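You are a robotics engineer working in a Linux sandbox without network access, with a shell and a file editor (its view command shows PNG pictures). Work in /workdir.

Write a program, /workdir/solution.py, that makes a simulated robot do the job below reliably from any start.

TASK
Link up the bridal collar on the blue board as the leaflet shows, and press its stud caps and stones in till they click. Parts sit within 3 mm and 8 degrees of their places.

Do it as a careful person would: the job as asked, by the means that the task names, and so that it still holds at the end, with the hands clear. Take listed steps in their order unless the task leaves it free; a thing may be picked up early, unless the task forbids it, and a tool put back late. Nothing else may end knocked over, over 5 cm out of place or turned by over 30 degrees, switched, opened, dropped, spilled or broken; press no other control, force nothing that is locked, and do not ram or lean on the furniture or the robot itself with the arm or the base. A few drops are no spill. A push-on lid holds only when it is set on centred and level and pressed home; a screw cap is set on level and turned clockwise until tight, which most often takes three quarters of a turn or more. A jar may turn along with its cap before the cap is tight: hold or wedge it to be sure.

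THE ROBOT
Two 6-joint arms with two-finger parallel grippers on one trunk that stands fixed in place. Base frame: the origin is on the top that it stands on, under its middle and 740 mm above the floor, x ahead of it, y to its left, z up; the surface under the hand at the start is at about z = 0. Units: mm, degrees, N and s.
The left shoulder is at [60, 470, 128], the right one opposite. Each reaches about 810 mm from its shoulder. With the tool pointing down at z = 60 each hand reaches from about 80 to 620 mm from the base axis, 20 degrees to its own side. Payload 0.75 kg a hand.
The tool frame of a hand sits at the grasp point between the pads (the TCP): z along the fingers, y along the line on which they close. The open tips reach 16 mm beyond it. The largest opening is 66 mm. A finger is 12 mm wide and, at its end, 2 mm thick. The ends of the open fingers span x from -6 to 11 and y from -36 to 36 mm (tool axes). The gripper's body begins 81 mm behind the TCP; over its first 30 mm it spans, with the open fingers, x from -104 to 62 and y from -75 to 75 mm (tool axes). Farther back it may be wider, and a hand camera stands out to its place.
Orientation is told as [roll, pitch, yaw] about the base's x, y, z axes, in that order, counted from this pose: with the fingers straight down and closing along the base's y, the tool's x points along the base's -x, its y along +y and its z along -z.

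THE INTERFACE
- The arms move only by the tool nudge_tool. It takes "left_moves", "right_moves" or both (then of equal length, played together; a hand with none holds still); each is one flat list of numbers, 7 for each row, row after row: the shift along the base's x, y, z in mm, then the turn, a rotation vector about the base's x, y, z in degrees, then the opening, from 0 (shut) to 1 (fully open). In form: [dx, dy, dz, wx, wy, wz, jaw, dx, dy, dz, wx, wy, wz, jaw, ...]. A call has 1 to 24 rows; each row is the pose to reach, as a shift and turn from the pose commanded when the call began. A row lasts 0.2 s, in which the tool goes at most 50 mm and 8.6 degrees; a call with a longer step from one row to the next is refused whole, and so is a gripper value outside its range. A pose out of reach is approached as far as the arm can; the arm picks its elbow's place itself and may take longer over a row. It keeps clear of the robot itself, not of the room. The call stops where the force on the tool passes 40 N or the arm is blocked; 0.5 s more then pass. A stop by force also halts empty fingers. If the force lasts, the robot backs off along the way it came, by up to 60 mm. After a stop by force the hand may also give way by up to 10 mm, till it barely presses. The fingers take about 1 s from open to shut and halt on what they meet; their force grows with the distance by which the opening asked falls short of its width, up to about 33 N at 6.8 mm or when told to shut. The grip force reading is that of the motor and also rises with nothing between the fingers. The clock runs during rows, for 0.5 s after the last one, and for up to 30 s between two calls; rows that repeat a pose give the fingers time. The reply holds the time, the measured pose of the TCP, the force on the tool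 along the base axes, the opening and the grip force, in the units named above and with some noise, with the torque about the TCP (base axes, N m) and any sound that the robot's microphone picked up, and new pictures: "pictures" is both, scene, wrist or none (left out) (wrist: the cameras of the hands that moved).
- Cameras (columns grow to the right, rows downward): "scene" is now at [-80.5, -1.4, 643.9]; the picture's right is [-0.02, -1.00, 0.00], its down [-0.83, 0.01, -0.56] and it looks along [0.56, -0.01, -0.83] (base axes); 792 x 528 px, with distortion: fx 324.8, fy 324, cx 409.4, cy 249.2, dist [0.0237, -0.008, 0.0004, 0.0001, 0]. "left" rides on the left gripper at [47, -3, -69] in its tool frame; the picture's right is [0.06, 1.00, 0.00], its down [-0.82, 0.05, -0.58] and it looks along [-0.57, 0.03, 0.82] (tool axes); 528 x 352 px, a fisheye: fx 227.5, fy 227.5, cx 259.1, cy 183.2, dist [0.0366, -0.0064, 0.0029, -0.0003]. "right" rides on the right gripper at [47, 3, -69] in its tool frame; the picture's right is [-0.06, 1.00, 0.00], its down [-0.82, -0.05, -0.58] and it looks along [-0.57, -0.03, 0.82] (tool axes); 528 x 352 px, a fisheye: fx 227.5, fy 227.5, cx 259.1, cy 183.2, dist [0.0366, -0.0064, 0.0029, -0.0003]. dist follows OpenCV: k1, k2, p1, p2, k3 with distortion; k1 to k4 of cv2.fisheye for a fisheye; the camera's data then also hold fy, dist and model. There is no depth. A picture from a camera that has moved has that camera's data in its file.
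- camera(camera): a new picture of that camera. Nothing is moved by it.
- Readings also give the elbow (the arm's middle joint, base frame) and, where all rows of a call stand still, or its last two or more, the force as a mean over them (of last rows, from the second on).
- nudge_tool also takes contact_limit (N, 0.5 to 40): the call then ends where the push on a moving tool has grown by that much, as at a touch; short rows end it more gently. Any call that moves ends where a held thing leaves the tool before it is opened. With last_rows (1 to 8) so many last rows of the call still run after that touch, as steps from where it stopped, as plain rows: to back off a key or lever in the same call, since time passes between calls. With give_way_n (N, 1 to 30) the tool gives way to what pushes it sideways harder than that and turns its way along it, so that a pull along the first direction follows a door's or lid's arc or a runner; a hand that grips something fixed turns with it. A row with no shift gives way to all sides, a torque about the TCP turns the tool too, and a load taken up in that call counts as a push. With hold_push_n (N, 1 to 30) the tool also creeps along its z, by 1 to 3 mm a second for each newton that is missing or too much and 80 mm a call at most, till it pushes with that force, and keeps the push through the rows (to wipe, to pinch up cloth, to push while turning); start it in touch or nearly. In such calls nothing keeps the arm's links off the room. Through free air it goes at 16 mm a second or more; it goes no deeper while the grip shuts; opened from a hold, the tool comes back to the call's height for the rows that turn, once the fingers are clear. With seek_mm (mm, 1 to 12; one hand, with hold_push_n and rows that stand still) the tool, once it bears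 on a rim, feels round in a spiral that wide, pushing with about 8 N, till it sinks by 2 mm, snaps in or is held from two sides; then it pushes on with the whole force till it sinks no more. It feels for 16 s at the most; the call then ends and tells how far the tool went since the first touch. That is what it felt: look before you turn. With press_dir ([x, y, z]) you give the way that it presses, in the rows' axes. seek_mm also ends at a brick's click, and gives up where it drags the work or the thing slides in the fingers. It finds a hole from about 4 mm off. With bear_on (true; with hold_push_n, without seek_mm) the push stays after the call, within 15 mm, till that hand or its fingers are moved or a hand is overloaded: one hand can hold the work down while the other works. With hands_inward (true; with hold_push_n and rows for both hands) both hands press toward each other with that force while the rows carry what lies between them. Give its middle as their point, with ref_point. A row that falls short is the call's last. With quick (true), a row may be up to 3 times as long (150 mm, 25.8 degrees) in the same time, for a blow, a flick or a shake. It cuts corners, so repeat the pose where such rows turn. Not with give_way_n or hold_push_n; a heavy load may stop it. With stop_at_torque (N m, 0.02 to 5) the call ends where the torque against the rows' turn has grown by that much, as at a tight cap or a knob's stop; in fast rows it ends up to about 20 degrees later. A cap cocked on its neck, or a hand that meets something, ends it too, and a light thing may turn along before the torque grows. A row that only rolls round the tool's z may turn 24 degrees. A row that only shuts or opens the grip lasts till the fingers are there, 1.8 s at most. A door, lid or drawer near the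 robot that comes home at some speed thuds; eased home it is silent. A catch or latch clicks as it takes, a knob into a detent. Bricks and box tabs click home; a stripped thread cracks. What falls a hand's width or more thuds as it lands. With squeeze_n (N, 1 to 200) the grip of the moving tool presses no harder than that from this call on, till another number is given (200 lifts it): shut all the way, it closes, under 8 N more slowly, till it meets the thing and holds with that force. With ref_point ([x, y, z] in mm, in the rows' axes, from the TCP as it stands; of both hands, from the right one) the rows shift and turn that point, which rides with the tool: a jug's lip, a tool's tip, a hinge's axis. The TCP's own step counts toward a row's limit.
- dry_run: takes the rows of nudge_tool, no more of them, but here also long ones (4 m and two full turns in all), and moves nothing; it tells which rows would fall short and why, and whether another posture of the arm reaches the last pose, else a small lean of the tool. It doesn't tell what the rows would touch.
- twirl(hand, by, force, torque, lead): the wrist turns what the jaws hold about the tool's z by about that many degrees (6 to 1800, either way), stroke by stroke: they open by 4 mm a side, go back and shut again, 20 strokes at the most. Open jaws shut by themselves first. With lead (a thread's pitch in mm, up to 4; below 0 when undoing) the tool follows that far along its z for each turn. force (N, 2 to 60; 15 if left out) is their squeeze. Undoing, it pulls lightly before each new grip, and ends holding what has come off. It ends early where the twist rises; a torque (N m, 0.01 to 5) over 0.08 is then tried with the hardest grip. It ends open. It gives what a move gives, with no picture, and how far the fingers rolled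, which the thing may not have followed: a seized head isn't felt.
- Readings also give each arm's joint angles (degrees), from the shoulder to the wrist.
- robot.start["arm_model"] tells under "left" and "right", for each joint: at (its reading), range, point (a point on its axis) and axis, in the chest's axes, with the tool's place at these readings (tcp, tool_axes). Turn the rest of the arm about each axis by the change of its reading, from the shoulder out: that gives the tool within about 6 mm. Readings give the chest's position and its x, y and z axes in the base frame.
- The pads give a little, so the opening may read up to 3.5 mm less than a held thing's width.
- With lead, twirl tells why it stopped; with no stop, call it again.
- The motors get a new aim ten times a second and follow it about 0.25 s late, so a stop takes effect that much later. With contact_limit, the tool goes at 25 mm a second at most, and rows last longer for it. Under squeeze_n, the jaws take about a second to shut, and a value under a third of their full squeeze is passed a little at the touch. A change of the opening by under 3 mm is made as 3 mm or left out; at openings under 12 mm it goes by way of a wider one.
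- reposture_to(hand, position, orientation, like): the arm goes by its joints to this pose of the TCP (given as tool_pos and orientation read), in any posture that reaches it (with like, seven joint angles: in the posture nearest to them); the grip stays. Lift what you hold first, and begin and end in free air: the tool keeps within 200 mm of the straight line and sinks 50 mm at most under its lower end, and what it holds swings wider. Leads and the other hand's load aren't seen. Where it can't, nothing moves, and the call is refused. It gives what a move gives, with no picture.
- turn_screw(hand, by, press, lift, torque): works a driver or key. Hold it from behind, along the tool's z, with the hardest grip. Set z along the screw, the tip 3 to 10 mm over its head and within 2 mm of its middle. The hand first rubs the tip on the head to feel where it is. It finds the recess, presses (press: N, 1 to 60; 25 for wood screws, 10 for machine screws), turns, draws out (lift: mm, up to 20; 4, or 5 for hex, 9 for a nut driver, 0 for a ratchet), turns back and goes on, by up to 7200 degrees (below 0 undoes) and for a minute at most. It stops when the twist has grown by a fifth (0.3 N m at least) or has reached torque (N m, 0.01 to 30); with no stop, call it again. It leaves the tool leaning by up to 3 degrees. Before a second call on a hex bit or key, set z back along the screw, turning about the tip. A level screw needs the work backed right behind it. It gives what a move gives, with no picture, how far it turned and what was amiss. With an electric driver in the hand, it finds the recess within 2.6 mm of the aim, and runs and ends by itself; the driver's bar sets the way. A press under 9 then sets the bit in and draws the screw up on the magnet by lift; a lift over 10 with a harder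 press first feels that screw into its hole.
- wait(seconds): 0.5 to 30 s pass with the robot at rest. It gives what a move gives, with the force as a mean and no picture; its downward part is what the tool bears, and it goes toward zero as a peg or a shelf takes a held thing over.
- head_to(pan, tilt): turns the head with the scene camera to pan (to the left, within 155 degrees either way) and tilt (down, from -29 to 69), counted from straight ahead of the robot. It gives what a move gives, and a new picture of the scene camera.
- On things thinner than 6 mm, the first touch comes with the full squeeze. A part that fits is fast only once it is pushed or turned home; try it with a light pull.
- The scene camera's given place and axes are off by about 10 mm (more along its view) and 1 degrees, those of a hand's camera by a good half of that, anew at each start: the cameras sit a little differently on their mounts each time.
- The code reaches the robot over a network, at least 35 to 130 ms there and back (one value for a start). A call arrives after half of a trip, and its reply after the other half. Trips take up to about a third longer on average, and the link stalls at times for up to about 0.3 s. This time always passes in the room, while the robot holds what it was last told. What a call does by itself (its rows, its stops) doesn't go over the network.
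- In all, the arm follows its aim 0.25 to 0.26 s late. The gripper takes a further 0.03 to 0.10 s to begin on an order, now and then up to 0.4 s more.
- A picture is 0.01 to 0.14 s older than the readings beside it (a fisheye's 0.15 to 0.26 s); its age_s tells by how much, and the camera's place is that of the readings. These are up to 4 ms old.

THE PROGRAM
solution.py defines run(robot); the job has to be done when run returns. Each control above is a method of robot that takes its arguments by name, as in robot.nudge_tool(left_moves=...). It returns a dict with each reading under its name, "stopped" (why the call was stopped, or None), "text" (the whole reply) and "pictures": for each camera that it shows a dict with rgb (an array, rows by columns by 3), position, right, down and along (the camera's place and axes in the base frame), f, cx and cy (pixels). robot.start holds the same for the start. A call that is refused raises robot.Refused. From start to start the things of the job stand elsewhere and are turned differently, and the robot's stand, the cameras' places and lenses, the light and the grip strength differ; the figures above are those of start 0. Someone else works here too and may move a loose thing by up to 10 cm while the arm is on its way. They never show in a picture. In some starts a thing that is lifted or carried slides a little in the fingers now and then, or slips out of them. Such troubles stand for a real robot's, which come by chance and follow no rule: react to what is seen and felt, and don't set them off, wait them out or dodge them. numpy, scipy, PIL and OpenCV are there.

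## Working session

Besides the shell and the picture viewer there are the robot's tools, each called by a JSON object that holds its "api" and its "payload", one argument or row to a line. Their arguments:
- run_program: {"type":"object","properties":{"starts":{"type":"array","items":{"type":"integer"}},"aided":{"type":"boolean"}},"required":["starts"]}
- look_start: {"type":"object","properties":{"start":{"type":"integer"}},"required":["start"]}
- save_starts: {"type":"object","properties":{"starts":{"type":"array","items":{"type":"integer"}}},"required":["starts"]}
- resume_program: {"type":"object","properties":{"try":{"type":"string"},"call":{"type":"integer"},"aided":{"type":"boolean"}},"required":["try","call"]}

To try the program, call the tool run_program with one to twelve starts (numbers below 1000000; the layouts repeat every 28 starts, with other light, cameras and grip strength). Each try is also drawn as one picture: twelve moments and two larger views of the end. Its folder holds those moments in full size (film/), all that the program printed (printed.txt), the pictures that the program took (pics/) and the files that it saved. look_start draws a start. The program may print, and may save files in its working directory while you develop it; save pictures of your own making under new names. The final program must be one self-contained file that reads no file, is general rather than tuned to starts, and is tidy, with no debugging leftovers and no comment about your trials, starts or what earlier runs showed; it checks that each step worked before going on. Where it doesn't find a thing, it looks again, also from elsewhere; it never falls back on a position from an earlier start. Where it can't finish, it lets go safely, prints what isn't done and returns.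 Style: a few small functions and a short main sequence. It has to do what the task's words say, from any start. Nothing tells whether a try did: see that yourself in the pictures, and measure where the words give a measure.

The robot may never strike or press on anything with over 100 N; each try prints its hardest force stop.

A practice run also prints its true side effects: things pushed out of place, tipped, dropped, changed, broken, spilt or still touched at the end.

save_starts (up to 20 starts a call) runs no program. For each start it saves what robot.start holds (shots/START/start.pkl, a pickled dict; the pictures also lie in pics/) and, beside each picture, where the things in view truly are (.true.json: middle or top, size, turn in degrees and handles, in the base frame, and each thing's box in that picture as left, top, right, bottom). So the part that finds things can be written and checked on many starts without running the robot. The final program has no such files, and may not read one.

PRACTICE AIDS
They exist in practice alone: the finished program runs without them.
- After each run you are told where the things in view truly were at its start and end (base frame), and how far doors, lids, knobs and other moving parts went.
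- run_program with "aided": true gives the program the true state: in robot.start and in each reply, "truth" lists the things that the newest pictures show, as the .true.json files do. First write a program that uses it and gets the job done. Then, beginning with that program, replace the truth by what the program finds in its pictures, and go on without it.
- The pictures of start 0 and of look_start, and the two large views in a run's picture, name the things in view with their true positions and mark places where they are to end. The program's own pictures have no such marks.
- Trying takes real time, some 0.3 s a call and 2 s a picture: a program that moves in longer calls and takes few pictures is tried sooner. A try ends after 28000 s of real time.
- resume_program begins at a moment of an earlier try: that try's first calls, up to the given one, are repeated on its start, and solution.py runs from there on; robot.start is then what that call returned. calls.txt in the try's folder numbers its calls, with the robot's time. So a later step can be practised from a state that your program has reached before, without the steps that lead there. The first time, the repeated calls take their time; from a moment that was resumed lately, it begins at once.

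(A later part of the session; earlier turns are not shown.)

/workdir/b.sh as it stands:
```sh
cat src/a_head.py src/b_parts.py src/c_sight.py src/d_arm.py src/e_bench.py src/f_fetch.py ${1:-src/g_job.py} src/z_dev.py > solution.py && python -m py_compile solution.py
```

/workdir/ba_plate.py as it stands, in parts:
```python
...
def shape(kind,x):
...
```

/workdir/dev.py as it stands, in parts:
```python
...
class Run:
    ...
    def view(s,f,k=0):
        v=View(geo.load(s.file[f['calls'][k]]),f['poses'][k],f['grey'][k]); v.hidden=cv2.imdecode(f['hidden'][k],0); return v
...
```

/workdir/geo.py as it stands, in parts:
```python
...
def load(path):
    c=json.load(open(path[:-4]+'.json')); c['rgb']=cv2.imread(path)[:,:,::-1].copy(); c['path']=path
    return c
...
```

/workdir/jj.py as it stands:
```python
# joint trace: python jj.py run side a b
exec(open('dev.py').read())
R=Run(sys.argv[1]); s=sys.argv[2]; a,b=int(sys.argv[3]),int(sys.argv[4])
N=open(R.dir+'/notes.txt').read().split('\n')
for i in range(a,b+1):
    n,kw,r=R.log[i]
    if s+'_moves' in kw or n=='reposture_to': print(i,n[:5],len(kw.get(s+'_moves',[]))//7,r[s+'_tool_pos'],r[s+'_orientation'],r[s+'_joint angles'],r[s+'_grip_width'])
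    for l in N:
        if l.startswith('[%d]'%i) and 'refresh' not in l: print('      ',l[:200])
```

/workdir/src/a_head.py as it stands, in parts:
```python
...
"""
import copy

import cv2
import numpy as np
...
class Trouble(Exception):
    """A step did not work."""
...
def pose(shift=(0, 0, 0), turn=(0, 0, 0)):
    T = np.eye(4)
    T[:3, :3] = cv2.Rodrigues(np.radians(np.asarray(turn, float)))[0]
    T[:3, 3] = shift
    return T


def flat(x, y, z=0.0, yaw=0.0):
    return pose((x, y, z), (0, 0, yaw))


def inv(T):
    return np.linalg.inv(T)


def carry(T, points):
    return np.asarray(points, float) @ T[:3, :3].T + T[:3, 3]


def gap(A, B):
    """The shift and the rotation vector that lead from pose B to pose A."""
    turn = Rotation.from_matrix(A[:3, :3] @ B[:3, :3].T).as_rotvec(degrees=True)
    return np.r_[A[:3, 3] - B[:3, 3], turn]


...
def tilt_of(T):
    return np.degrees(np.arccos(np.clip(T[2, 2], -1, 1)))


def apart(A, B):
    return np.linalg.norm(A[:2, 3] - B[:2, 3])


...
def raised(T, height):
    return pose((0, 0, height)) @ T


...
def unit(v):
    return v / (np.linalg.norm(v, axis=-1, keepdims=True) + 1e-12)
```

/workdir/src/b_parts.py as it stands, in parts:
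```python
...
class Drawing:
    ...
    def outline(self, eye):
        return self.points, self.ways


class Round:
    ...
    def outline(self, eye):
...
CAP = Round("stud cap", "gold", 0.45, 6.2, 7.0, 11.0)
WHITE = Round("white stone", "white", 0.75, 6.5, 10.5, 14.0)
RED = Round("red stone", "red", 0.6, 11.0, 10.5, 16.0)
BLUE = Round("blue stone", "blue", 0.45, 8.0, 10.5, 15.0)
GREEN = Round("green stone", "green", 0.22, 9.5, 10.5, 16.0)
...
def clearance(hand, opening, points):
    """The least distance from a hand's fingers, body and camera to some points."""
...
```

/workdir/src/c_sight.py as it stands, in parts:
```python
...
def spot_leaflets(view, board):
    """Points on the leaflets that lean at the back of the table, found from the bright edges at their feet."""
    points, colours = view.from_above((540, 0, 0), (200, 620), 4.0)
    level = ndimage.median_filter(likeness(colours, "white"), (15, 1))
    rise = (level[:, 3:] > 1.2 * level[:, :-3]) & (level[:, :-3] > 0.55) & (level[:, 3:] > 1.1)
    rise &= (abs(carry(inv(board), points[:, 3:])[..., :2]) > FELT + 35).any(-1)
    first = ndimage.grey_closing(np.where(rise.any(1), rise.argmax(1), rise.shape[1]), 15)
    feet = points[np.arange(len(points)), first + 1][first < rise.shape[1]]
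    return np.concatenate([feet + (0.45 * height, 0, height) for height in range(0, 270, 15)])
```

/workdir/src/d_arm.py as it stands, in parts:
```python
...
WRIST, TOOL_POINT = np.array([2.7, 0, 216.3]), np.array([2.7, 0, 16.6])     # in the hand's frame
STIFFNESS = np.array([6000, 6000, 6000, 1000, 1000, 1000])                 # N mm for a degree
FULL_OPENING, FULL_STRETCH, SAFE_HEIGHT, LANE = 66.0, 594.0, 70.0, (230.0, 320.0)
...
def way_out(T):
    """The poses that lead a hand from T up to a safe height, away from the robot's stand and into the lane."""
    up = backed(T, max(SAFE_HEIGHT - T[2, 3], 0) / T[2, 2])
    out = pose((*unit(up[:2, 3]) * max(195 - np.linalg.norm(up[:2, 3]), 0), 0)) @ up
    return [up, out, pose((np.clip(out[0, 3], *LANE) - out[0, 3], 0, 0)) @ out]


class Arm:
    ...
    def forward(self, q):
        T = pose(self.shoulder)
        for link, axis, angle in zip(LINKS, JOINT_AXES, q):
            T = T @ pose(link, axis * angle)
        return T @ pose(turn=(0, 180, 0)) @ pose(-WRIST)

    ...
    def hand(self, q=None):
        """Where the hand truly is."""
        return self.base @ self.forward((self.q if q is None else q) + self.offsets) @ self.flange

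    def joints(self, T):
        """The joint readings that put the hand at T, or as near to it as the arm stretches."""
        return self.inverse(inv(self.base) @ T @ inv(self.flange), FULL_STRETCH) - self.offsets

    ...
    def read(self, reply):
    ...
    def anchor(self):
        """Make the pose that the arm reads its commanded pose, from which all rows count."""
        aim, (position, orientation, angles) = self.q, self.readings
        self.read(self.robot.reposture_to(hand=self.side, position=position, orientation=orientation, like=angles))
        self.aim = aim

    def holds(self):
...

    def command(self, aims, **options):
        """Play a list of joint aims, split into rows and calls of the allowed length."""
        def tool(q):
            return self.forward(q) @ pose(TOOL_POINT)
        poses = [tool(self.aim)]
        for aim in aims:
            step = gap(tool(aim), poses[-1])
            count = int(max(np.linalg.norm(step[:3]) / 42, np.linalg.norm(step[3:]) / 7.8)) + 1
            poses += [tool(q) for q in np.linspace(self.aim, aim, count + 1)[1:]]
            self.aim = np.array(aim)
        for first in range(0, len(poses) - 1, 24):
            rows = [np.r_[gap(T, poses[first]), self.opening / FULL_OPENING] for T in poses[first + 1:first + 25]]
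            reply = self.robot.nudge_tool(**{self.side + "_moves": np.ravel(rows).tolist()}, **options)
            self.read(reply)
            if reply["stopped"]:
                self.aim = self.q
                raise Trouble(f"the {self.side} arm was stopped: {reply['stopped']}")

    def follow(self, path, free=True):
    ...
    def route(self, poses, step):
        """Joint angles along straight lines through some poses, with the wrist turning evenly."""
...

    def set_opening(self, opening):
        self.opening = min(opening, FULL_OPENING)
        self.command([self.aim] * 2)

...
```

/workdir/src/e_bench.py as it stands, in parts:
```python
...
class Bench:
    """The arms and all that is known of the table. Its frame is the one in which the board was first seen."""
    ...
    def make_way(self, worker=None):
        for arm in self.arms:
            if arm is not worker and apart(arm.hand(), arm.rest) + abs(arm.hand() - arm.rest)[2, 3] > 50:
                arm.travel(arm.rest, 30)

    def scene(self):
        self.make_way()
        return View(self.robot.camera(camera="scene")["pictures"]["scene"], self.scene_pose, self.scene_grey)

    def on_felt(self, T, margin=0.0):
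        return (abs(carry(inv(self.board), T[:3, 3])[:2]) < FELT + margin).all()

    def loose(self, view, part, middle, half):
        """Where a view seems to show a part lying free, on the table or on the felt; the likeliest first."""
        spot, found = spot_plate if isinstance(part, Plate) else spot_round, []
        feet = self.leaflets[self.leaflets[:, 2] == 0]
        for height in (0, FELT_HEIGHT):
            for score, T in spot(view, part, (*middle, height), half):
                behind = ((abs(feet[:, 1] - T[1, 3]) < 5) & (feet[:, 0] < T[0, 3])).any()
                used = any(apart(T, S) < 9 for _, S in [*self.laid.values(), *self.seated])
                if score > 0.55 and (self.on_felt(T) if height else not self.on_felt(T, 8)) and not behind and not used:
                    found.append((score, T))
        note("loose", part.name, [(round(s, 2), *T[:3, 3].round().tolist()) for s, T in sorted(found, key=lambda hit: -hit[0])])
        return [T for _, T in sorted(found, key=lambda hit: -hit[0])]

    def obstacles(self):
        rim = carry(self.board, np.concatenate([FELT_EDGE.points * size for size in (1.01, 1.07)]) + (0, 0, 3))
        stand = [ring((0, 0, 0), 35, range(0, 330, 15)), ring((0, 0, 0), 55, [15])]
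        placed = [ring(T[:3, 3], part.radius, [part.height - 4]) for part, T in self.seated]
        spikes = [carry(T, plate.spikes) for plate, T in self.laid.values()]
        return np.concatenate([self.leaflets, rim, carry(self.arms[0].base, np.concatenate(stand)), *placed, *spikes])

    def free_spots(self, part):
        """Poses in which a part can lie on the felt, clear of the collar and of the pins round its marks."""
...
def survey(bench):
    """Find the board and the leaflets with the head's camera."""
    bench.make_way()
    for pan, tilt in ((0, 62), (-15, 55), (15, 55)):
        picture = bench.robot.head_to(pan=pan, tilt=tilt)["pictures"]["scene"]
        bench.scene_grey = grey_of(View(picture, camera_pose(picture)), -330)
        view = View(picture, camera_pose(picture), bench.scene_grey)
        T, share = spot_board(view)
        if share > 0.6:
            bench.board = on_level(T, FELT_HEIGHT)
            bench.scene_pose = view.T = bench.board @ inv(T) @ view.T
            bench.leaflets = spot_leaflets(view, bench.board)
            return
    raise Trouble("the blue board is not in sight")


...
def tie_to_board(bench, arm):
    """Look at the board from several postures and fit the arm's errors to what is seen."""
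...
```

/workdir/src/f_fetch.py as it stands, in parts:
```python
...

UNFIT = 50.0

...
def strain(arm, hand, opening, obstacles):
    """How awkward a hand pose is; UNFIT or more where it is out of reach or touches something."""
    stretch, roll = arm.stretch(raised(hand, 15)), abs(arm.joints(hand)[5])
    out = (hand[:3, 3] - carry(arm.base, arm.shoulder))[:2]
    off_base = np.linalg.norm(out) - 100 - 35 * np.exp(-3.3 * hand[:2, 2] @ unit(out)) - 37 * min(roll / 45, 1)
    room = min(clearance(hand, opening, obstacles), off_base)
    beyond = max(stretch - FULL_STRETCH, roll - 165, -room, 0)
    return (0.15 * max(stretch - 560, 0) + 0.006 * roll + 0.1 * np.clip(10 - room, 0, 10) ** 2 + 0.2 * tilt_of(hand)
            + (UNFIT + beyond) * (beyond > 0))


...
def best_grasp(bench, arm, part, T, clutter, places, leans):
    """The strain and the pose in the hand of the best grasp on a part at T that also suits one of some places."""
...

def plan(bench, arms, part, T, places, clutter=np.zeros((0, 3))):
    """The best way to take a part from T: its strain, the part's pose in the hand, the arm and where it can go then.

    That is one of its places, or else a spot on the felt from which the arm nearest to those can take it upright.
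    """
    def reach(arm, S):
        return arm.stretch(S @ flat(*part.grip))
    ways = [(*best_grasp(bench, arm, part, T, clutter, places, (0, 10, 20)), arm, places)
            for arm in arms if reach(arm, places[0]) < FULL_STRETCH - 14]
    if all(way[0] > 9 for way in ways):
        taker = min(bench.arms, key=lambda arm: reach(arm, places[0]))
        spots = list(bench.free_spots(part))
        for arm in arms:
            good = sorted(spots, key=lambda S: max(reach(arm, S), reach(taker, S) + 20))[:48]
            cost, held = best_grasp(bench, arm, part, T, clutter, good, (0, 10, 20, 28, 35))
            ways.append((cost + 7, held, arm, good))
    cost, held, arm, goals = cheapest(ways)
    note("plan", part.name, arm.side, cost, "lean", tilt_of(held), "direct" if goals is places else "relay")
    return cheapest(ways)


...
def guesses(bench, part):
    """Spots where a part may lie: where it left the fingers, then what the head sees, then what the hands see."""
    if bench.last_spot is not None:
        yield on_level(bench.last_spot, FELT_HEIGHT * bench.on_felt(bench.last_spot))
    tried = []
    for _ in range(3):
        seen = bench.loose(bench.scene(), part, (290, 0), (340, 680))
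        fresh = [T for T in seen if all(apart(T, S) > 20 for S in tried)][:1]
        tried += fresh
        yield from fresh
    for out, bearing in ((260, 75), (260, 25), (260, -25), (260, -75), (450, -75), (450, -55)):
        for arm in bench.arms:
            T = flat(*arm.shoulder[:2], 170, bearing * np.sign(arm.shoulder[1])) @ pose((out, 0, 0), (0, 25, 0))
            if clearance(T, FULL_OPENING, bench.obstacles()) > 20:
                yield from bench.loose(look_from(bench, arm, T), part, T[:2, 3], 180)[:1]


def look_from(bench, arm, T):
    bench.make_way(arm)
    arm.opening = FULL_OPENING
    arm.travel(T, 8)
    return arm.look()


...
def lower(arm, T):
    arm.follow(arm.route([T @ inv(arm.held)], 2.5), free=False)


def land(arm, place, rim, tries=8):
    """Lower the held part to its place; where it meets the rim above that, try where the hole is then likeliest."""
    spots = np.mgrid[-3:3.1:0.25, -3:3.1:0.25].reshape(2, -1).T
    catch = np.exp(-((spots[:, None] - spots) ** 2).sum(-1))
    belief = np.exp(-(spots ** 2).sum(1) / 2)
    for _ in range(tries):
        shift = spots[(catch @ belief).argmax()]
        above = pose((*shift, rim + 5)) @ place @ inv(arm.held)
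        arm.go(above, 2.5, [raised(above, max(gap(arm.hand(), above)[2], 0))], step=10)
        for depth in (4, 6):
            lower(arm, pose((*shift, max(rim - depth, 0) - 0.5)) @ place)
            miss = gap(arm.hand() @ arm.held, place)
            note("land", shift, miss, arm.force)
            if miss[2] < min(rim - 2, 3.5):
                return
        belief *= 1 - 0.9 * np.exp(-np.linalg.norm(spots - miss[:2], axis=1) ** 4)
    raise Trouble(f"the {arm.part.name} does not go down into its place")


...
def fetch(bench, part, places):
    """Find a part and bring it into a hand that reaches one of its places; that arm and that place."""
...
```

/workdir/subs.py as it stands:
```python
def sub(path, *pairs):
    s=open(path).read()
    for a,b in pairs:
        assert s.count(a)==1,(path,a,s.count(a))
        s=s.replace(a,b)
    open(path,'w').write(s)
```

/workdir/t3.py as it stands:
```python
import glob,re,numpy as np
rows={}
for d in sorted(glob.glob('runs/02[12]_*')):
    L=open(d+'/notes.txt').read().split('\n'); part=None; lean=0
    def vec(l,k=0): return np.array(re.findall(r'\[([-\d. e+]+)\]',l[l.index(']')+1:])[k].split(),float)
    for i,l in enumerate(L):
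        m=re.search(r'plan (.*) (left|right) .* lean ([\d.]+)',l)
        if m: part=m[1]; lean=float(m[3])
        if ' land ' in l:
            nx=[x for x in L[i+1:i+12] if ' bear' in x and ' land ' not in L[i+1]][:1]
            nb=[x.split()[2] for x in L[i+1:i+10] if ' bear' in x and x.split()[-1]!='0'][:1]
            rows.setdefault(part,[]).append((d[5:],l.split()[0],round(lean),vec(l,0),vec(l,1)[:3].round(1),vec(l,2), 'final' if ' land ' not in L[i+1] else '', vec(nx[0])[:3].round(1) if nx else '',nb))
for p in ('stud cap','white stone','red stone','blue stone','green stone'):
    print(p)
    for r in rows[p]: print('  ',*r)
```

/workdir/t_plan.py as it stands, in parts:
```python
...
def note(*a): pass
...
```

View /workdir/v/a.png

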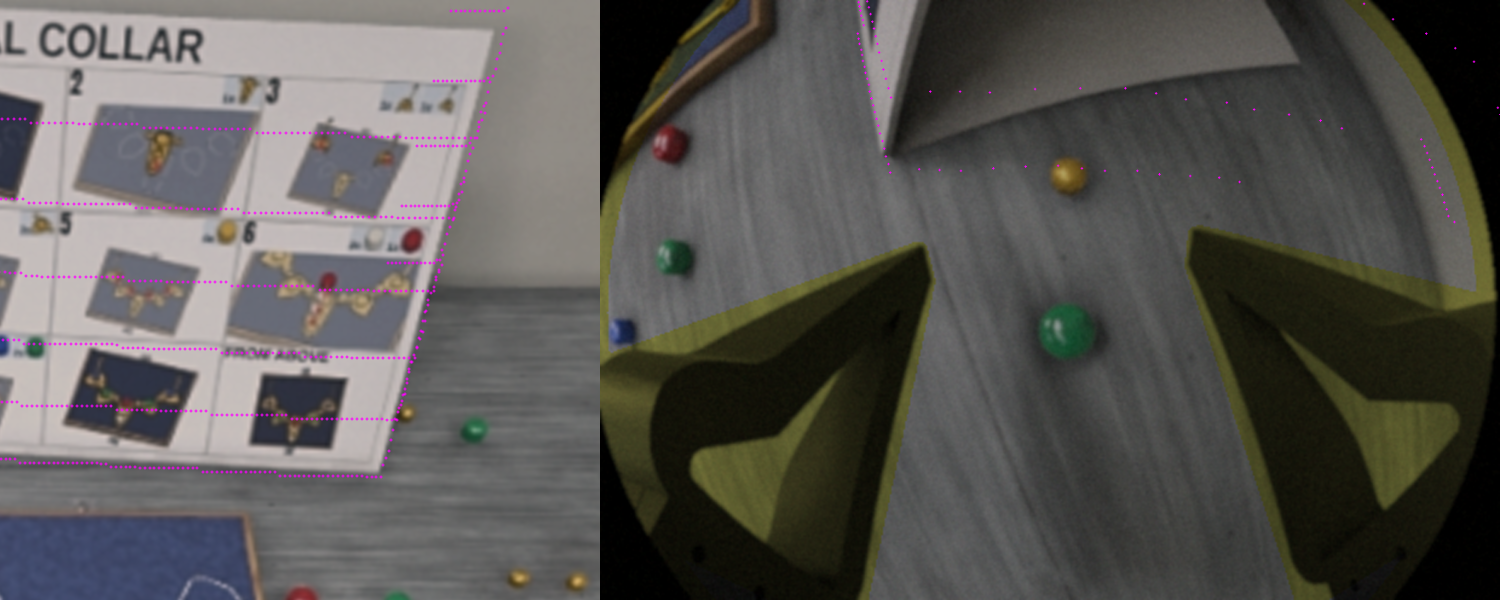

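```bash
cd /workdir && python jj.py 021_start4 right 362 370 | cut -c1-200; grep -h "at grasp" runs/02[12]_*/notes.txt | python -c "
import sys,re,numpy as np
v=np.array([[float(x) for x in re.search(r'grasp \[(.*)\]',l)[1].split()] for l in sys.stdin]); np.set_printoptions(precision=2,suppress=True)
print(len(v),v.mean(0),v.std(0)); print(np.sort(v[:,2])[[0,1,2,3,-8,-7,-6,-5,-4,-3,-2,-1]])"
python - <<'E'
exec(open('/workdir/t3.py').read().split("for p in")[0])
for p in rows:
    if 'plate' in p:
        print(p,[(float(r[4][2]),float(r[5][2]),r[6][:1]) for r in rows[p]])
E
```

```text
362 nudge 17 [73.3, -159.3, 80.3] [1.0, 5.3, 53.3] [85.2, 0.8, 0.0, 118.8, 4.1, 64.5, 29.9] 66.0
       [363] loose red stone [(np.float32(1.1), 78.0, -138.0, 0.0)]
       [363] measure red stone [  78.22 -138.02    0.      0.      0.      0.  ] 0.92
       [363] plan red stone right 3.66 lean 0.0 direct
364 nudge 3 [75.5, -152.7, 44.9] [2.0, 3.8, 52.8] [84.9, 4.7, 0.0, 121.8, 4.5, 55.9, 29.5] 33.0
365 nudge 2 [77.0, -152.7, 43.9] [1.3, 4.2, 52.8] [84.8, 5.2, 0.0, 121.4, 4.1, 56.4, 29.7] 33.0
       [366] measure red stone [  78.88 -137.24    0.      0.      0.      0.  ] 0.98
367 nudge 4 [77.7, -151.7, 23.7] [1.4, 3.9, 52.4] [84.7, 7.7, 0.0, 122.7, 4.2, 52.3, 29.7] 33.0
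368 nudge 2 [77.6, -152.8, 27.6] [1.6, 3.9, 52.5] [84.7, 6.9, 0.0, 122.8, 4.3, 52.8, 29.6] 33.0
369 nudge 2 [77.6, -153.7, 21.7] [1.3, 4.2, 52.4] [84.7, 7.8, 0.0, 123.1, 4.2, 52.1, 29.6] 33.0
370 nudge 2 [77.5, -153.8, 20.9] [1.2, 4.2, 52.4] [84.7, 7.9, 0.0, 123.1, 4.2, 52.1, 29.7] 20.2
       [370] at grasp [ 0.39  0.06  2.74  0.02 -0.04  0.05]
152 [-0.06 -0.04  0.43 -0.   -0.    0.  ] [0.74 0.69 0.75 0.13 0.18 0.22]
[-2.38 -1.68 -1.07 -0.94  1.53  1.59  1.65  1.7   1.85  1.94  2.17  2.74]
pendant plate [(1.7, 8.8, 'f'), (1.3, 0.5, 'f'), (0.9, 11.7, 'f'), (1.2, 6.1, 'f'), (2.6, 7.8, 'f'), (0.5, 3.8, 'f'), (1.0, 3.4, 'f'), (2.7, 3.2, 'f'), (3.1, 6.1, ''), (1.6, 14.0, 'f'), (2.0, 4.6, 'f')]
right end plate [(0.2, 6.7, 'f'), (1.2, 1.8, 'f'), (1.0, 2.4, 'f'), (0.8, 7.0, 'f'), (0.8, 7.2, 'f'), (1.2, 3.1, 'f'), (0.8, 5.2, 'f'), (0.7, 3.4, 'f'), (1.4, 6.8, 'f'), (1.4, 3.4, 'f')]
left end plate [(0.1, 6.0, 'f'), (1.7, 3.7, 'f'), (2.0, 2.4, 'f'), (0.2, 7.4, 'f'), (0.8, 5.7, 'f'), (1.1, 4.9, 'f'), (0.8, 3.1, 'f'), (0.9, 2.8, 'f'), (0.1, 4.4, 'f')]
link plate [(5.3, 5.0, ''), (2.5, 2.6, 'f'), (2.3, 2.9, 'f'), (2.1, 2.6, 'f'), (2.9, 2.6, 'f'), (2.7, 3.3, 'f'), (3.1, 2.2, 'f'), (3.0, 2.6, 'f'), (3.4, 1.7, 'f'), (9.0, 19.3, ''), (9.2, 19.9, ''), (2.9, 3.4, 'f'), (5.1, 1.6, ''), (2.8, 0.6, 'f'), (3.1, 2.5, 'f'), (0.6, 1.6, 'f'), (3.2, 2.5, 'f'), (3.1, 3.1, 'f'), (3.8, 1.8, ''), (1.4, 0.8, 'f'), (2.4, 2.1, 'f'), (2.9, 2.8, 'f'), (3.0, 2.8, 'f')]
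```

```bash
cd /workdir && grep -c "heard: snap" runs/02[12]_*/notes.txt; grep -h "heard" runs/02[12]_*/notes.txt | grep -v "\['heard: snap'\]" | cut -c1-200; python - <<'E'
from subs import sub
sub('src/d_arm.py',
('''STIFFNESS =''','''JOINT_RANGE = (-170, -100, 4, -170, 0, -173), (170, 68, 172, 170, 124, 173)
STIFFNESS ='''),
('''        aim, (position, orientation, angles) = self.q, self.readings
        self.read(self.robot.reposture_to(hand=self.side, position=position, orientation=orientation, like=angles))
        self.aim = aim
''','''        self.aim, (position, orientation, angles) = self.q, self.readings
        self.read(self.robot.reposture_to(hand=self.side, position=position, orientation=orientation, like=angles))
'''),
('''    def command(self, aims, **options):
        """Play a list of joint aims, split into rows and calls of the allowed length."""
        def tool(q):
            return self.forward(q) @ pose(TOOL_POINT)
        poses = [tool(self.aim)]
        for aim in aims:
            step = gap(tool(aim), poses[-1])
            count = int(max(np.linalg.norm(step[:3]) / 42, np.linalg.norm(step[3:]) / 7.8)) + 1
            poses += [tool(q) for q in np.linspace(self.aim, aim, count + 1)[1:]]
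            self.aim = np.array(aim)
        for first in range(0, len(poses) - 1, 24):
            rows = [np.r_[gap(T, poses[first]), self.opening / FULL_OPENING] for T in poses[first + 1:first + 25]]
            reply = self.robot.nudge_tool(**{self.side + "_moves": np.ravel(rows).tolist()}, **options)
            self.read(reply)
            if reply["stopped"]:
                self.aim = self.q
                raise Trouble(f"the {self.side} arm was stopped: {reply['stopped']}")
''','''    def row(self, start, end):
        return gap(*(self.forward(q) @ pose(TOOL_POINT) for q in (end, start)))

    def nudge(self, path, **options):
        """One call through some joint aims; tell why it was stopped, if it was."""
        rows = [np.r_[self.row(self.aim, q), self.opening / FULL_OPENING] for q in path]
        reply = self.robot.nudge_tool(**{self.side + "_moves": np.ravel(rows).tolist()}, **options)
        self.read(reply)
        self.aim = self.q if reply["stopped"] else path[-1]
        if not reply["stopped"] and (options or "out of reach" in reply["text"] or abs(self.aim - self.q).max() > 8):
            self.anchor()
        return reply["stopped"]

    def command(self, aims):
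        """Play a list of joint aims, split into rows and calls of the allowed length."""
        aims = list(np.clip(aims, *JOINT_RANGE))
        while aims:
            path = [self.aim]
            while aims and len(path) <= 24:
                q = aims.pop(0)
                while (np.linalg.norm(self.row(path[-1], q).reshape(2, 3), axis=1) > (46, 8.2)).any():
                    aims.insert(0, q)
                    q = (path[-1] + q) / 2
                path.append(q)
            if why := self.nudge(path[1:]):
                raise Trouble(f"the {self.side} arm was stopped: {why}")
'''),
('''    def set_opening(''','''    def seek(self, width):
        """Feel round for the hole under the held part, and push the part in."""
        self.nudge([self.aim] * 2, hold_push_n=9, seek_mm=width, press_dir=[0, 0, -1])

    def set_opening('''))
sub('src/c_sight.py',
('''    """Points on the leaflets that lean at the back of the table, found from the bright edges at their feet."""''',
'''    """The bright outline of the leaflets that lean at the back of the table, and points on their faces and sides."""'''),
('''    feet = points[np.arange(len(points)), first + 1][first < rise.shape[1]]
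    return np.concatenate([feet + (0.45 * height, 0, height) for height in range(0, 270, 15)])
''','''    outline, seen = points[np.arange(len(points)), first + 1], first < rise.shape[1]
    straight = abs(first - [np.roll(first, 3), np.roll(first, -3)]) < 3
    feet, corners = outline[seen & straight.any(0)], outline[seen & (straight[0] != straight[1])]
    faces = [feet + (0.45 * height, 0, height) for height in range(0, 270, 15)]
    sides = [corners + (back, 0, height) for back in range(15, 140, 20) for height in range(0, 2 * back, 25)]
    return outline[seen], np.concatenate(faces + sides)
'''))
sub('src/e_bench.py',
('''        feet = self.leaflets[self.leaflets[:, 2] == 0]
''',''),
('''behind = ((abs(feet[:, 1] - T[1, 3]) < 5) & (feet[:, 0] < T[0, 3])).any()
                used = any(apart(T, S) < 9 for _, S in [*self.laid.values(), *self.seated])
''','''behind = view.T is self.scene_pose and ((abs(ys - T[1, 3]) < 3) & (xs < T[0, 3])).any()
                used = any(apart(T, S) < 9 for other, S in [*self.laid.values(), *self.seated] if type(other) is type(part))
'''),
('''        for height in (0, FELT_HEIGHT):
''','''        xs, ys, _ = self.skyline.T
        for height in (0, FELT_HEIGHT):
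'''),
('bench.leaflets = spot_leaflets','bench.skyline, bench.leaflets = spot_leaflets'))
E
grep -n "skyline" src/*.py
```

```text
runs/021_start3/notes.txt:11
runs/021_start4/notes.txt:11
runs/022_start1/notes.txt:11
runs/022_start13/notes.txt:11
runs/022_start21/notes.txt:3
runs/022_start23/notes.txt:11
runs/022_start26/notes.txt:3
runs/022_start27/notes.txt:0
runs/022_start5/notes.txt:6
runs/022_start6/notes.txt:11
src/e_bench.py:39:        xs, ys, _ = self.skyline.T
src/e_bench.py:92:            bench.skyline, bench.leaflets = spot_leaflets(view, bench.board)
```

```bash
cd /workdir && python - <<'E'
from subs import sub
sub('src/c_sight.py',
('''    """The bright outline of the leaflets that lean at the back of the table, and points on their faces and sides."""''',
'''    """Points on the leaflets that lean at the back of the table, found from the bright edges at their feet."""'''),
('return outline[seen], np.concatenate','return np.concatenate'))
sub('src/e_bench.py',
('''behind = view.T is self.scene_pose and ((abs(ys - T[1, 3]) < 3) & (xs < T[0, 3])).any()
                used = any(apart(T, S) < 9 for other, S in [*self.laid.values(), *self.seated] if type(other) is type(part))
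                if score > 0.55 and (self.on_felt(T) if height else not self.on_felt(T, 8)) and not behind and not used:
''','''printed = np.linalg.norm(np.cross(self.leaflets - T[:3, 3], unit((view.T - T)[:3, 3])), axis=1).min() < 9
                used = any(apart(T, S) < 9 for _, S in (self.laid.values() if spot is spot_plate else self.seated))
                if score > 0.55 and (self.on_felt(T) if height else not self.on_felt(T, 8)) and not (printed or used):
'''),
('''        xs, ys, _ = self.skyline.T
''',''),
('bench.skyline, bench.leaflets = spot_leaflets','bench.leaflets = spot_leaflets'))
sub('src/f_fetch.py',
('''    """How awkward a hand pose is; UNFIT or more where it is out of reach or touches something."""
    stretch, roll = arm.stretch(raised(hand, 15)), abs(arm.joints(hand)[5])
''','''    """How awkward a hand pose is; UNFIT or more where it is out of reach or has no room."""
    stretch, (bend, roll) = arm.stretch(raised(hand, 15)), abs(arm.joints(hand)[4:])
'''),
('''    beyond = max(stretch - FULL_STRETCH, roll - 165, -room, 0)
    return (0.15 * max(stretch - 560, 0) + 0.006 * roll + 0.1 * np.clip(10 - room, 0, 10) ** 2 + 0.2 * tilt_of(hand)
            + (UNFIT + beyond) * (beyond > 0))
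''','''    beyond = max(stretch - FULL_STRETCH, bend - 115, roll - 165, 0)
    return (0.15 * max(stretch - 560, 0) + 0.006 * roll + 0.2 * tilt_of(hand)
            + 0.1 * max(10 - room, 0) ** 2 + 10 * (room < 0) + (UNFIT + beyond) * (beyond > 0))
'''),
('''        spots = list(bench.free_spots(part))
        for arm in arms:
            good = sorted(spots, key=lambda S: max(reach(arm, S), reach(taker, S) + 20))[:48]
            cost, held = best_grasp(bench, arm, part, T, clutter, good, (0, 10, 20, 28, 35))
            ways.append((cost + 7, held, arm, good))
''','''        spots = list(bench.free_spots(part))
        for arm in arms:
            good = sorted(spots, key=lambda S: max(reach(arm, S), reach(taker, S) + 20))[:48]
            cost, held = best_grasp(bench, arm, part, T, clutter, good, (0, 10, 20, 28, 35))
            rest, _ = best_grasp(bench, taker, part, good[0], NOTHING, places, (0, 10, 20))
            ways.append((cost + 5 + min(rest, 15), held, arm, good))
'''),
('clutter=np.zeros((0, 3))','clutter=NOTHING'),
('UNFIT = 50.0','UNFIT, NOTHING = 60.0, np.zeros((0, 3))'),
('(290, 0), (340, 680))','(270, 0), (360, 740))'),
('''    for out, bearing in ((260, 75), (260, 25), (260, -25), (260, -75), (450, -75), (450, -55)):
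        for arm in bench.arms:
            T = flat(*arm.shoulder[:2], 170, bearing * np.sign(arm.shoulder[1])) @ pose((out, 0, 0), (0, 25, 0))
            if clearance(T, FULL_OPENING, bench.obstacles()) > 20:
                yield from bench.loose(look_from(bench, arm, T), part, T[:2, 3], 180)[:1]
''','''    for out, bearings, lean in ((260, (75, 25, -15, -65), 25), (340, (-80, -50), 0)):
        for arm, bearing in itertools.product(bench.arms[::-1], bearings):
            T = flat(*arm.shoulder[:2], 170, bearing * np.sign(arm.shoulder[1])) @ pose((out, 0, 0), (0, lean, 0))
            if clearance(T, FULL_OPENING, bench.obstacles()) > 20:
                yield from bench.loose(look_from(bench, arm, T), part, carry(T, (80, 0, 0))[:2], 240)[:1]
'''),
('''def land(arm, place, rim, tries=8):
    """Lower the held part to its place; where it meets the rim above that, try where the hole is then likeliest."""
    spots = np.mgrid[-3:3.1:0.25, -3:3.1:0.25].reshape(2, -1).T
    catch = np.exp(-((spots[:, None] - spots) ** 2).sum(-1))
    belief = np.exp(-(spots ** 2).sum(1) / 2)
    for _ in range(tries):
        shift = spots[(catch @ belief).argmax()]
        above = pose((*shift, rim + 5)) @ place @ inv(arm.held)
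        arm.go(above, 2.5, [raised(above, max(gap(arm.hand(), above)[2], 0))], step=10)
        for depth in (4, 6):
            lower(arm, pose((*shift, max(rim - depth, 0) - 0.5)) @ place)
            miss = gap(arm.hand() @ arm.held, place)
            note("land", shift, miss, arm.force)
            if miss[2] < min(rim - 2, 3.5):
                return
        belief *= 1 - 0.9 * np.exp(-np.linalg.norm(spots - miss[:2], axis=1) ** 4)
    raise Trouble(f"the {arm.part.name} does not go down into its place")
''','''def land(arm, place, rim):
    """Lower the held part to its place; where it meets the rim at that height above it, feel round for the way in."""
    def height():
        note("land", np.zeros(2), gap(arm.hand() @ arm.held, place), arm.force)
        return gap(arm.hand() @ arm.held, place)[2]
    above = raised(place, rim + 5) @ inv(arm.held)
    for width in (3, 4):
        arm.go(above, 2.0, [raised(above, max(gap(arm.hand(), above)[2], 0))], step=10)
        for depth in (4, 6):
            lower(arm, raised(place, max(rim - depth, 0) - 0.5))
            if height() < rim / 2:
                return
        arm.seek(width)
        if height() < rim - 2:
            return
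    raise Trouble(f"the {arm.part.name} does not go down into its place")
'''))
sub('src/a_head.py',('import copy\n','import copy\nimport itertools\n'))
E
sed -n '/^def press_home/,/^def tidy_up/p' src/g_job.py | head -5
```

```text
def press_home(bench, arm, part, place, clicks):
    """Press on a stone or cap with the shut fingers, harder and harder, till it has clicked."""
    tops = [raised(on_level(place, place[2, 3]), part.height) @ flat(0, 0, 0, yaw) for yaw in range(0, 360, 15)]
    obstacles = bench.obstacles()
    top = min(tops, key=lambda T: strain(arm, T, 0, obstacles) + 0.05 * abs(gap(T, arm.hand())[5]))
```

```bash
cd /workdir && python - <<'E'
import json
t=json.load(open('shots/1/pics/000_scene.true.json'))
print(t.keys()); print(t['things'][0]); print(t['things'][-1])
E
python jj.py 022_start1 left 110 130 | cut -c1-200; grep -l "left the tool" runs/*/notes.txt runs/*/printed.txt; grep -h "left the tool" runs/*/printed.txt | cut -c1-150
```

```text
dict_keys(['time_s', 'things'])
{'name': 'long pendant plate', 'centre': [220.0, 197.0, 6.0], 'size': [66.0, 86.0, 11.0], 'yaw': -148.0, 'tilt': 0, 'foot_top_z': [0.0, 11.0], 'box': [291, 256, 336, 290]}
{'name': 'blue cabochon', 'centre': [331.0, -216.0, 8.0], 'size': [16.0, 16.0, 15.0], 'yaw': 89.0, 'tilt': 0, 'foot_top_z': [0.0, 15.0], 'box': [521, 224, 530, 233]}
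110 nudge 2 [415.2, 315.7, 38.4] [2.1, 0.8, -38.6] [24.6, 15.3, 0.0, 107.7, -2.7, 57.3, -12.6] 29.9
       [111] measure left end plate [408.11 310.73   0.12  -0.15   0.21 163.23] 0.96
112 nudge 3 [416.1, 315.3, 19.5] [2.1, 0.7, -38.8] [24.6, 17.4, 0.0, 108.8, -2.7, 54.0, -12.6] 29.9
113 nudge 2 [415.6, 315.9, 18.2] [2.2, 0.6, -38.8] [24.6, 17.4, 0.0, 109.1, -2.8, 53.6, -12.6] 17.7
       [113] at grasp [-0.55 -0.59  0.65  0.04  0.2   0.  ]
       [114] in hand left end plate [ 0.04 -0.02 -0.    0.04 -0.01 -0.06] 0.94 17.7
115 nudge 4 [415.4, 316.3, 40.2] [2.3, 0.9, -39.2] [24.6, 15.2, 0.0, 107.6, -2.9, 57.6, -13.0] 17.7
116 nudge 18 [286.7, 88.5, 85.0] [1.8, -1.5, -1.5] [60.2, 21.2, 0.0, 88.6, -2.3, 71.0, 59.5] 0.0
       [116] REPLY t=188.8 ['stopped in row 15 (left hand): the held thing left the tool; the commanded pose is now the measured one']
       [116] TROUBLE the left arm was stopped: stopped in row 15 (left hand): the held thing left the tool; the commanded pose is now the measured one
117 nudge 14 [306.5, 472.7, 237.4] [1.5, -1.1, 0.7] [0.7, -22.0, 0.0, 110.3, -1.6, 90.6, 1.3] 0.0
118 repos 0 [306.3, 472.8, 237.6] [1.5, -1.0, 0.8] [0.6, -22.0, 0.0, 110.3, -1.6, 90.7, 1.3] 0.0
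119 repos 0 [306.2, 472.8, 237.4] [1.5, -1.0, 0.8] [0.6, -22.0, 0.0, 110.3, -1.6, 90.7, 1.3] 0.0
       [119] plan left end plate left 8.73 lean 0.0 direct
120 nudge 15 [282.2, 90.1, 86.0] [3.1, 1.0, -59.7] [61.1, 20.7, 0.0, 89.3, -3.2, 71.2, 2.4] 66.0
121 nudge 2 [282.2, 86.7, 91.0] [2.6, 0.6, -59.5] [61.1, 20.7, 0.0, 88.2, -2.7, 71.8, 2.4] 66.0
       [122] loose left end plate [(np.float64(0.99), 294.0, 135.0, 0.0)]
       [122] measure left end plate [ 293.69  135.17   -0.45   -0.08   -0.58 -162.51] 0.99
       [122] plan left end plate left 0.57 lean 0.41 direct
123 nudge 10 [292.6, 138.9, 36.6] [1.8, 1.8, -99.8] [56.2, 18.1, 0.0, 103.7, -3.0, 58.3, -42.2] 29.9
124 nudge 2 [291.6, 140.8, 35.9] [1.1, 1.8, -99.9] [55.9, 18.1, 0.0, 103.9, -2.5, 58.5, -42.7] 29.9
125 nudge 2 [290.8, 141.4, 35.9] [1.1, 2.1, -100.1] [56.1, 18.1, 0.0, 104.0, -2.7, 58.7, -42.7] 29.9
126 nudge 2 [291.0, 140.7, 35.7] [1.4, 2.0, -100.3] [56.1, 18.1, 0.0, 104.0, -2.9, 58.5, -42.7] 29.9
127 nudge 2 [293.2, 137.7, 38.7] [1.8, 1.6, -100.3] [56.1, 18.1, 0.0, 103.4, -2.9, 58.5, -42.7] 29.9
128 nudge 2 [291.3, 141.5, 35.7] [1.2, 1.8, -100.1] [55.9, 18.0, 0.0, 104.1, -2.5, 58.4, -42.9] 29.9
129 nudge 2 [292.2, 139.4, 37.4] [1.6, 1.7, -100.0] [56.1, 18.0, 0.0, 103.8, -2.8, 58.4, -42.5] 29.9
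       [130] measure left end plate [ 293.88  135.      0.13   -0.08    0.21 -162.61] 0.95
runs/019_start1/notes.txt
runs/022_start1/notes.txt
runs/022_start26/notes.txt
runs/017_start1/printed.txt
runs/019_start1/printed.txt
runs/022_start1/printed.txt
runs/022_start26/printed.txt
  [54 t=99.8] ['stopped in row 4 (left hand): the held thing left the tool; the commanded pose is now the measured one']
<run_path>.Trouble: the left arm was stopped: stopped in row 4 (left hand): the held thing left the tool; the commanded pose is now the measured one
[59] REPLY t=105.8 ['stopped in row 7 (left hand): the held thing left the tool; the commanded pose is now the measured one']
[59] TROUBLE the left arm was stopped: stopped in row 7 (left hand): the held thing left the tool; the commanded pose is now the measured one
[116] REPLY t=188.8 ['stopped in row 15 (left hand): the held thing left the tool; the commanded pose is now the measured one']
[116] TROUBLE the left arm was stopped: stopped in row 15 (left hand): the held thing left the tool; the commanded pose is now the measured one
[272] REPLY t=424.7 ['stopped in row 1 (right hand): the held thing left the tool; the commanded pose is now the measured one']
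[272] TROUBLE the right arm was stopped: stopped in row 1 (right hand): the held thing left the tool; the commanded pose is now the measured one
```

```bash
cd /workdir && cat > src/x_drop.py <<'E'

def run(robot):
    bench = Bench(robot)
    for arm in bench.arms: arm.anchor()
    survey(bench)
    for arm in bench.arms: tie_to_board(bench, arm)
    view = bench.scene()
    rng = np.random.default_rng(int(abs(bench.board[1, 3]) * 10))
    todo = [(p, T) for p, n in ((CAP, 4), (WHITE, 2), (RED, 1), (BLUE, 2), (GREEN, 2)) for T in bench.loose(view, p, (270, 0), (360, 740))[:n]]
    for part, T in todo:
        try:
            bench.last_spot = T
            goal = bench.board @ flat(rng.uniform(-100, 100), rng.uniform(-80, 40))
            arm, place = fetch(bench, part, [goal @ flat(0, 0, 0, yaw) for yaw in range(0, 360, 15)])
            G = raised(place, 22) @ inv(arm.held)
            path = arm.route(way_out(arm.hand()) + way_out(G)[::-1] + [G], 35.0)
            k = int(rng.integers(len(path) // 2, len(path)))
            path = [q + arm.play[:, 0] for q in path[:k + 1]]
            arm.command(path[:-4]) if len(path) > 4 else 0
            rows = [np.r_[arm.row(arm.aim, q), 0 if i < 1 else (arm.width + 6) / 66] for i, q in enumerate(path[-4:])]
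            reply = robot.nudge_tool(**{arm.side + "_moves": np.ravel(rows).tolist()}); arm.read(reply); arm.aim = path[-1]
            arm.opening = 66; arm.part = None
            H = arm.hand()
            note("DROP", part.name, H[:3, 3], k, len(path))
            for lean, yaw in ((0, 0), (0, 80)):
                P = flat(*H[:2, 3], 70, arm.bearing(H[:3, 3]) + yaw)
                if strain(arm, P, 66, bench.obstacles()) < 30: look_from(bench, arm, P)
            bench.scene()
        except Trouble as why:
            note("TROUBLE", why)
            bench.make_way()
E
sh b.sh src/x_drop.py
```

```text
(no output)
```

{"api": "run_program", "payload": {
  "starts": [3,6,21],
  "aided": true
}}

```text
start 3: the program ran to its end; ended at 383 s after 253 calls; force stops 0; side effects: none; picture: runs/024_start3/film.png
truly, at the start (base frame, mm): long pendant plate middle [235.0, 167.0, 6.0], turned -165.0 degrees; left end plate middle [248.0, 283.0, 5.0], turned 9.0 degrees; right end plate middle [352.0, 177.0, 5.0], turned -86.0 degrees; link plate middle [-1.0, 135.0, 4.0], turned 163.0 degrees; link plate middle [94.0, 131.0, 4.0], turned -94.0 degrees; stud cap middle [408.0, -196.0, 6.0], turned -68.0 degrees; stud cap middle [122.0, -181.0, 6.0], turned -10.0 degrees; stud cap middle [288.0, -232.0, 6.0], turned 123.0 degrees; stud cap middle [405.0, -112.0, 6.0], turned -166.0 degrees; red cabochon middle [270.0, -421.0, 8.0], turned 126.0 degrees; white cabochon middle [164.0, -230.0, 7.0], turned -154.0 degrees; white cabochon middle [361.0, -226.0, 7.0], turned -146.0 degrees; green cabochon middle [196.0, -337.0, 8.0], turned -92.0 degrees; green cabochon middle [81.0, -222.0, 8.0], turned 115.0 degrees; blue cabochon middle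 [254.0, -229.0, 8.0], turned 101.0 degrees; blue cabochon middle [210.0, -228.0, 8.0], turned 124.0 degrees
truly, at the end (base frame, mm): long pendant plate middle [235.0, 167.0, 6.0], turned -165.0 degrees; left end plate middle [248.0, 283.0, 5.0], turned 9.0 degrees; right end plate middle [352.0, 177.0, 5.0], turned -86.0 degrees; link plate middle [-1.0, 135.0, 4.0], turned 163.0 degrees; link plate middle [94.0, 131.0, 4.0], turned -94.0 degrees; stud cap middle [300.0, -76.0, 22.0], turned -114.0 degrees; stud cap middle [140.0, -181.0, 6.0], turned -177.0 degrees; stud cap middle [247.0, 4.0, 22.0], turned 164.0 degrees; stud cap middle [288.0, -88.0, 22.0], turned 134.0 degrees; red cabochon middle [295.0, -296.0, 8.0], turned 160.0 degrees; white cabochon middle [49.0, -242.0, 6.0], turned -81.0 degrees; white cabochon middle [373.0, -254.0, 7.0], turned -127.0 degrees; green cabochon middle [239.0, -249.0, 8.0], turned -66.0 degrees; green cabochon middle [235.0, -228.0, 8.0], turned 113.0 degrees; blue cabochon middle [297.0, -273.0, 8.0], turned -49.0 degrees; blue cabochon middle [237.0, -131.0, 24.0], turned 116.0 degrees
[56] DROP stud cap [ 237.45 -164.12   73.92] 6 7
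[74] DROP stud cap [218.1   50.04  49.92] 12 13
[96] DROP stud cap [279.48 -43.5   51.98] 14 15
[116] DROP stud cap [267.22 -80.07  73.15] 15 16
[135] DROP white stone [ 284.05 -137.06   72.47] 6 7
[153] DROP white stone [ 233.5  -178.51   69.95] 6 7
[171] DROP red stone [ 259.78 -157.71   71.5 ] 9 10
[192] DROP blue stone [ 250.97 -144.5    69.86] 4 5
[210] DROP blue stone [228.83 -26.91  70.97] 8 9
[229] DROP green stone [ 230.23 -104.12   70.03] 10 11
[246] DROP green stone [ 229.7  -146.4    67.04] 9 10
cpu 9.3

start 6: the program crashed; ended at 260 s after 176 calls; force stops 0; side effects: collar stone0 is still touched; picture: runs/024_start6/film.png
truly, at the start (base frame, mm): long pendant plate middle [165.0, 144.0, 6.0], turned -95.0 degrees; left end plate middle [507.0, 298.0, 5.0], turned -144.0 degrees; right end plate middle [364.0, 178.0, 5.0], turned -94.0 degrees; link plate middle [222.0, 307.0, 4.0], turned 42.0 degrees; link plate middle [345.0, 293.0, 4.0], turned 61.0 degrees; stud cap middle [116.0, -58.0, 6.0], turned 124.0 degrees; stud cap middle [236.0, -228.0, 6.0], turned -170.0 degrees; stud cap middle [143.0, -306.0, 6.0], turned -44.0 degrees; stud cap middle [354.0, -273.0, 6.0], turned -41.0 degrees; red cabochon middle [553.0, -317.0, 8.0], turned -145.0 degrees; white cabochon middle [96.0, -13.0, 7.0], turned -147.0 degrees; white cabochon middle [186.0, -215.0, 7.0], turned -66.0 degrees; green cabochon middle [356.0, -452.0, 8.0], turned 148.0 degrees; green cabochon middle [199.0, -270.0, 8.0], turned -90.0 degrees; blue cabochon middle [296.0, -282.0, 8.0], turned 28.0 degrees; blue cabochon middle [130.0, -119.0, 8.0], turned 175.0 degrees
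truly, at the end (base frame, mm): long pendant plate middle [165.0, 144.0, 6.0], turned -95.0 degrees; left end plate middle [507.0, 298.0, 5.0], turned -144.0 degrees; right end plate middle [364.0, 178.0, 5.0], turned -94.0 degrees; link plate middle [222.0, 307.0, 4.0], turned 42.0 degrees; link plate middle [345.0, 293.0, 4.0], turned 61.0 degrees; stud cap middle [223.0, -77.0, 22.0], turned 121.0 degrees; stud cap middle [293.0, -230.0, 6.0], turned 60.0 degrees; stud cap middle [294.0, -58.0, 22.0], turned -40.0 degrees; stud cap middle [260.0, -82.0, 22.0], turned -9.0 degrees; red cabochon middle [256.0, -234.0, 66.0], turned -70.0 degrees; white cabochon middle [272.0, 24.0, 22.0], turned 109.0 degrees; white cabochon middle [239.0, -218.0, 7.0], turned -130.0 degrees; green cabochon middle [356.0, -452.0, 8.0], turned 148.0 degrees; green cabochon middle [199.0, -270.0, 8.0], turned -90.0 degrees; blue cabochon middle [296.0, -282.0, 8.0], turned 28.0 degrees; blue cabochon middle [130.0, -119.0, 8.0], turned 175.0 degrees
[60] DROP stud cap [327.53 -27.47  45.72] 15 16
[79] DROP stud cap [ 283.89 -126.09   72.71] 5 6
[98] DROP stud cap [317.21 -18.39  71.79] 9 10
[117] DROP stud cap [255.23 -18.95  46.49] 12 13
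[140] DROP white stone [319.77  34.52  61.96] 15 16
[157] DROP white stone [ 238.15 -141.8    71.3 ] 5 6
cpu 9.3
Traceback (most recent call last):
  File "solution.py", line 1015, in run
    _run(_Rec(robot))
    ~~~~^^^^^^^^^^^^^
  File "solution.py", line 949, in run
    reply = robot.nudge_tool(**{arm.side + "_moves": np.ravel(rows).tolist()}); arm.read(reply); arm.aim = path[-1]
  File "solution.py", line 995, in call
    r = getattr(self._r, name)(**kw)
Refused: row 1 steps farther than a row can; nothing moved

start 21: the program crashed; ended at 224 s after 151 calls; force stops 0; side effects: collar stone0 is still touched; picture: runs/024_start21/film.png
truly, at the start (base frame, mm): long pendant plate middle [275.0, 128.0, 6.0], turned 75.0 degrees; left end plate middle [583.0, 170.0, 5.0], turned 49.0 degrees; right end plate middle [394.0, 138.0, 5.0], turned -95.0 degrees; link plate middle [37.0, 111.0, 4.0], turned 29.0 degrees; link plate middle [114.0, -44.0, 4.0], turned 124.0 degrees; stud cap middle [356.0, -412.0, 6.0], turned 162.0 degrees; stud cap middle [240.0, -391.0, 6.0], turned 132.0 degrees; stud cap middle [527.0, -362.0, 6.0], turned 147.0 degrees; stud cap middle [353.0, -456.0, 6.0], turned 32.0 degrees; red cabochon middle [332.0, -241.0, 8.0], turned -84.0 degrees; white cabochon middle [347.0, -497.0, 7.0], turned -116.0 degrees; white cabochon middle [200.0, -390.0, 7.0], turned 80.0 degrees; green cabochon middle [507.0, -414.0, 8.0], turned 165.0 degrees; green cabochon middle [329.0, -312.0, 8.0], turned 137.0 degrees; blue cabochon middle [256.0, -329.0, 8.0], turned 75.0 degrees; blue cabochon middle [20.0, -332.0, 8.0], turned 82.0 degrees
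truly, at the end (base frame, mm): long pendant plate middle [275.0, 128.0, 6.0], turned 75.0 degrees; left end plate middle [583.0, 170.0, 5.0], turned 49.0 degrees; right end plate middle [394.0, 138.0, 5.0], turned -95.0 degrees; link plate middle [37.0, 111.0, 4.0], turned 29.0 degrees; link plate middle [114.0, -44.0, 4.0], turned 124.0 degrees; stud cap middle [293.0, -328.0, 6.0], turned -2.0 degrees; stud cap middle [252.0, -98.0, 22.0], turned 172.0 degrees; stud cap middle [312.0, -246.0, 6.0], turned 20.0 degrees; red cabochon middle [312.0, -187.0, 77.0], turned -63.0 degrees; white cabochon middle [319.0, -431.0, 7.0], turned 90.0 degrees; white cabochon middle [306.0, -232.0, 7.0], turned 92.0 degrees; green cabochon middle [507.0, -414.0, 8.0], turned 165.0 degrees; green cabochon middle [329.0, -312.0, 8.0], turned 137.0 degrees; blue cabochon middle [256.0, -329.0, 8.0], turned 75.0 degrees; blue cabochon middle [20.0, -332.0, 8.0], turned 82.0 degrees; small prong setting middle [314.0, 475.0, 9.0], turned -111.0 degrees
[60] DROP stud cap [221.83 -45.85  47.87] 14 15
[80] DROP stud cap [ 263.19 -215.84   71.4 ] 8 9
[98] DROP stud cap [ 224.05 -144.25   73.19] 13 14
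[116] DROP white stone [ 298.45 -296.77   71.82] 8 9
[133] DROP white stone [ 251.82 -116.4    71.15] 11 12
cpu 7.8
Traceback (most recent call last):
  File "solution.py", line 1015, in run
    _run(_Rec(robot))
    ~~~~^^^^^^^^^^^^^
  File "solution.py", line 949, in run
    reply = robot.nudge_tool(**{arm.side + "_moves": np.ravel(rows).tolist()}); arm.read(reply); arm.aim = path[-1]
  File "solution.py", line 995, in call
    r = getattr(self._r, name)(**kw)
Refused: row 1 steps farther than a row can; nothing moved
```

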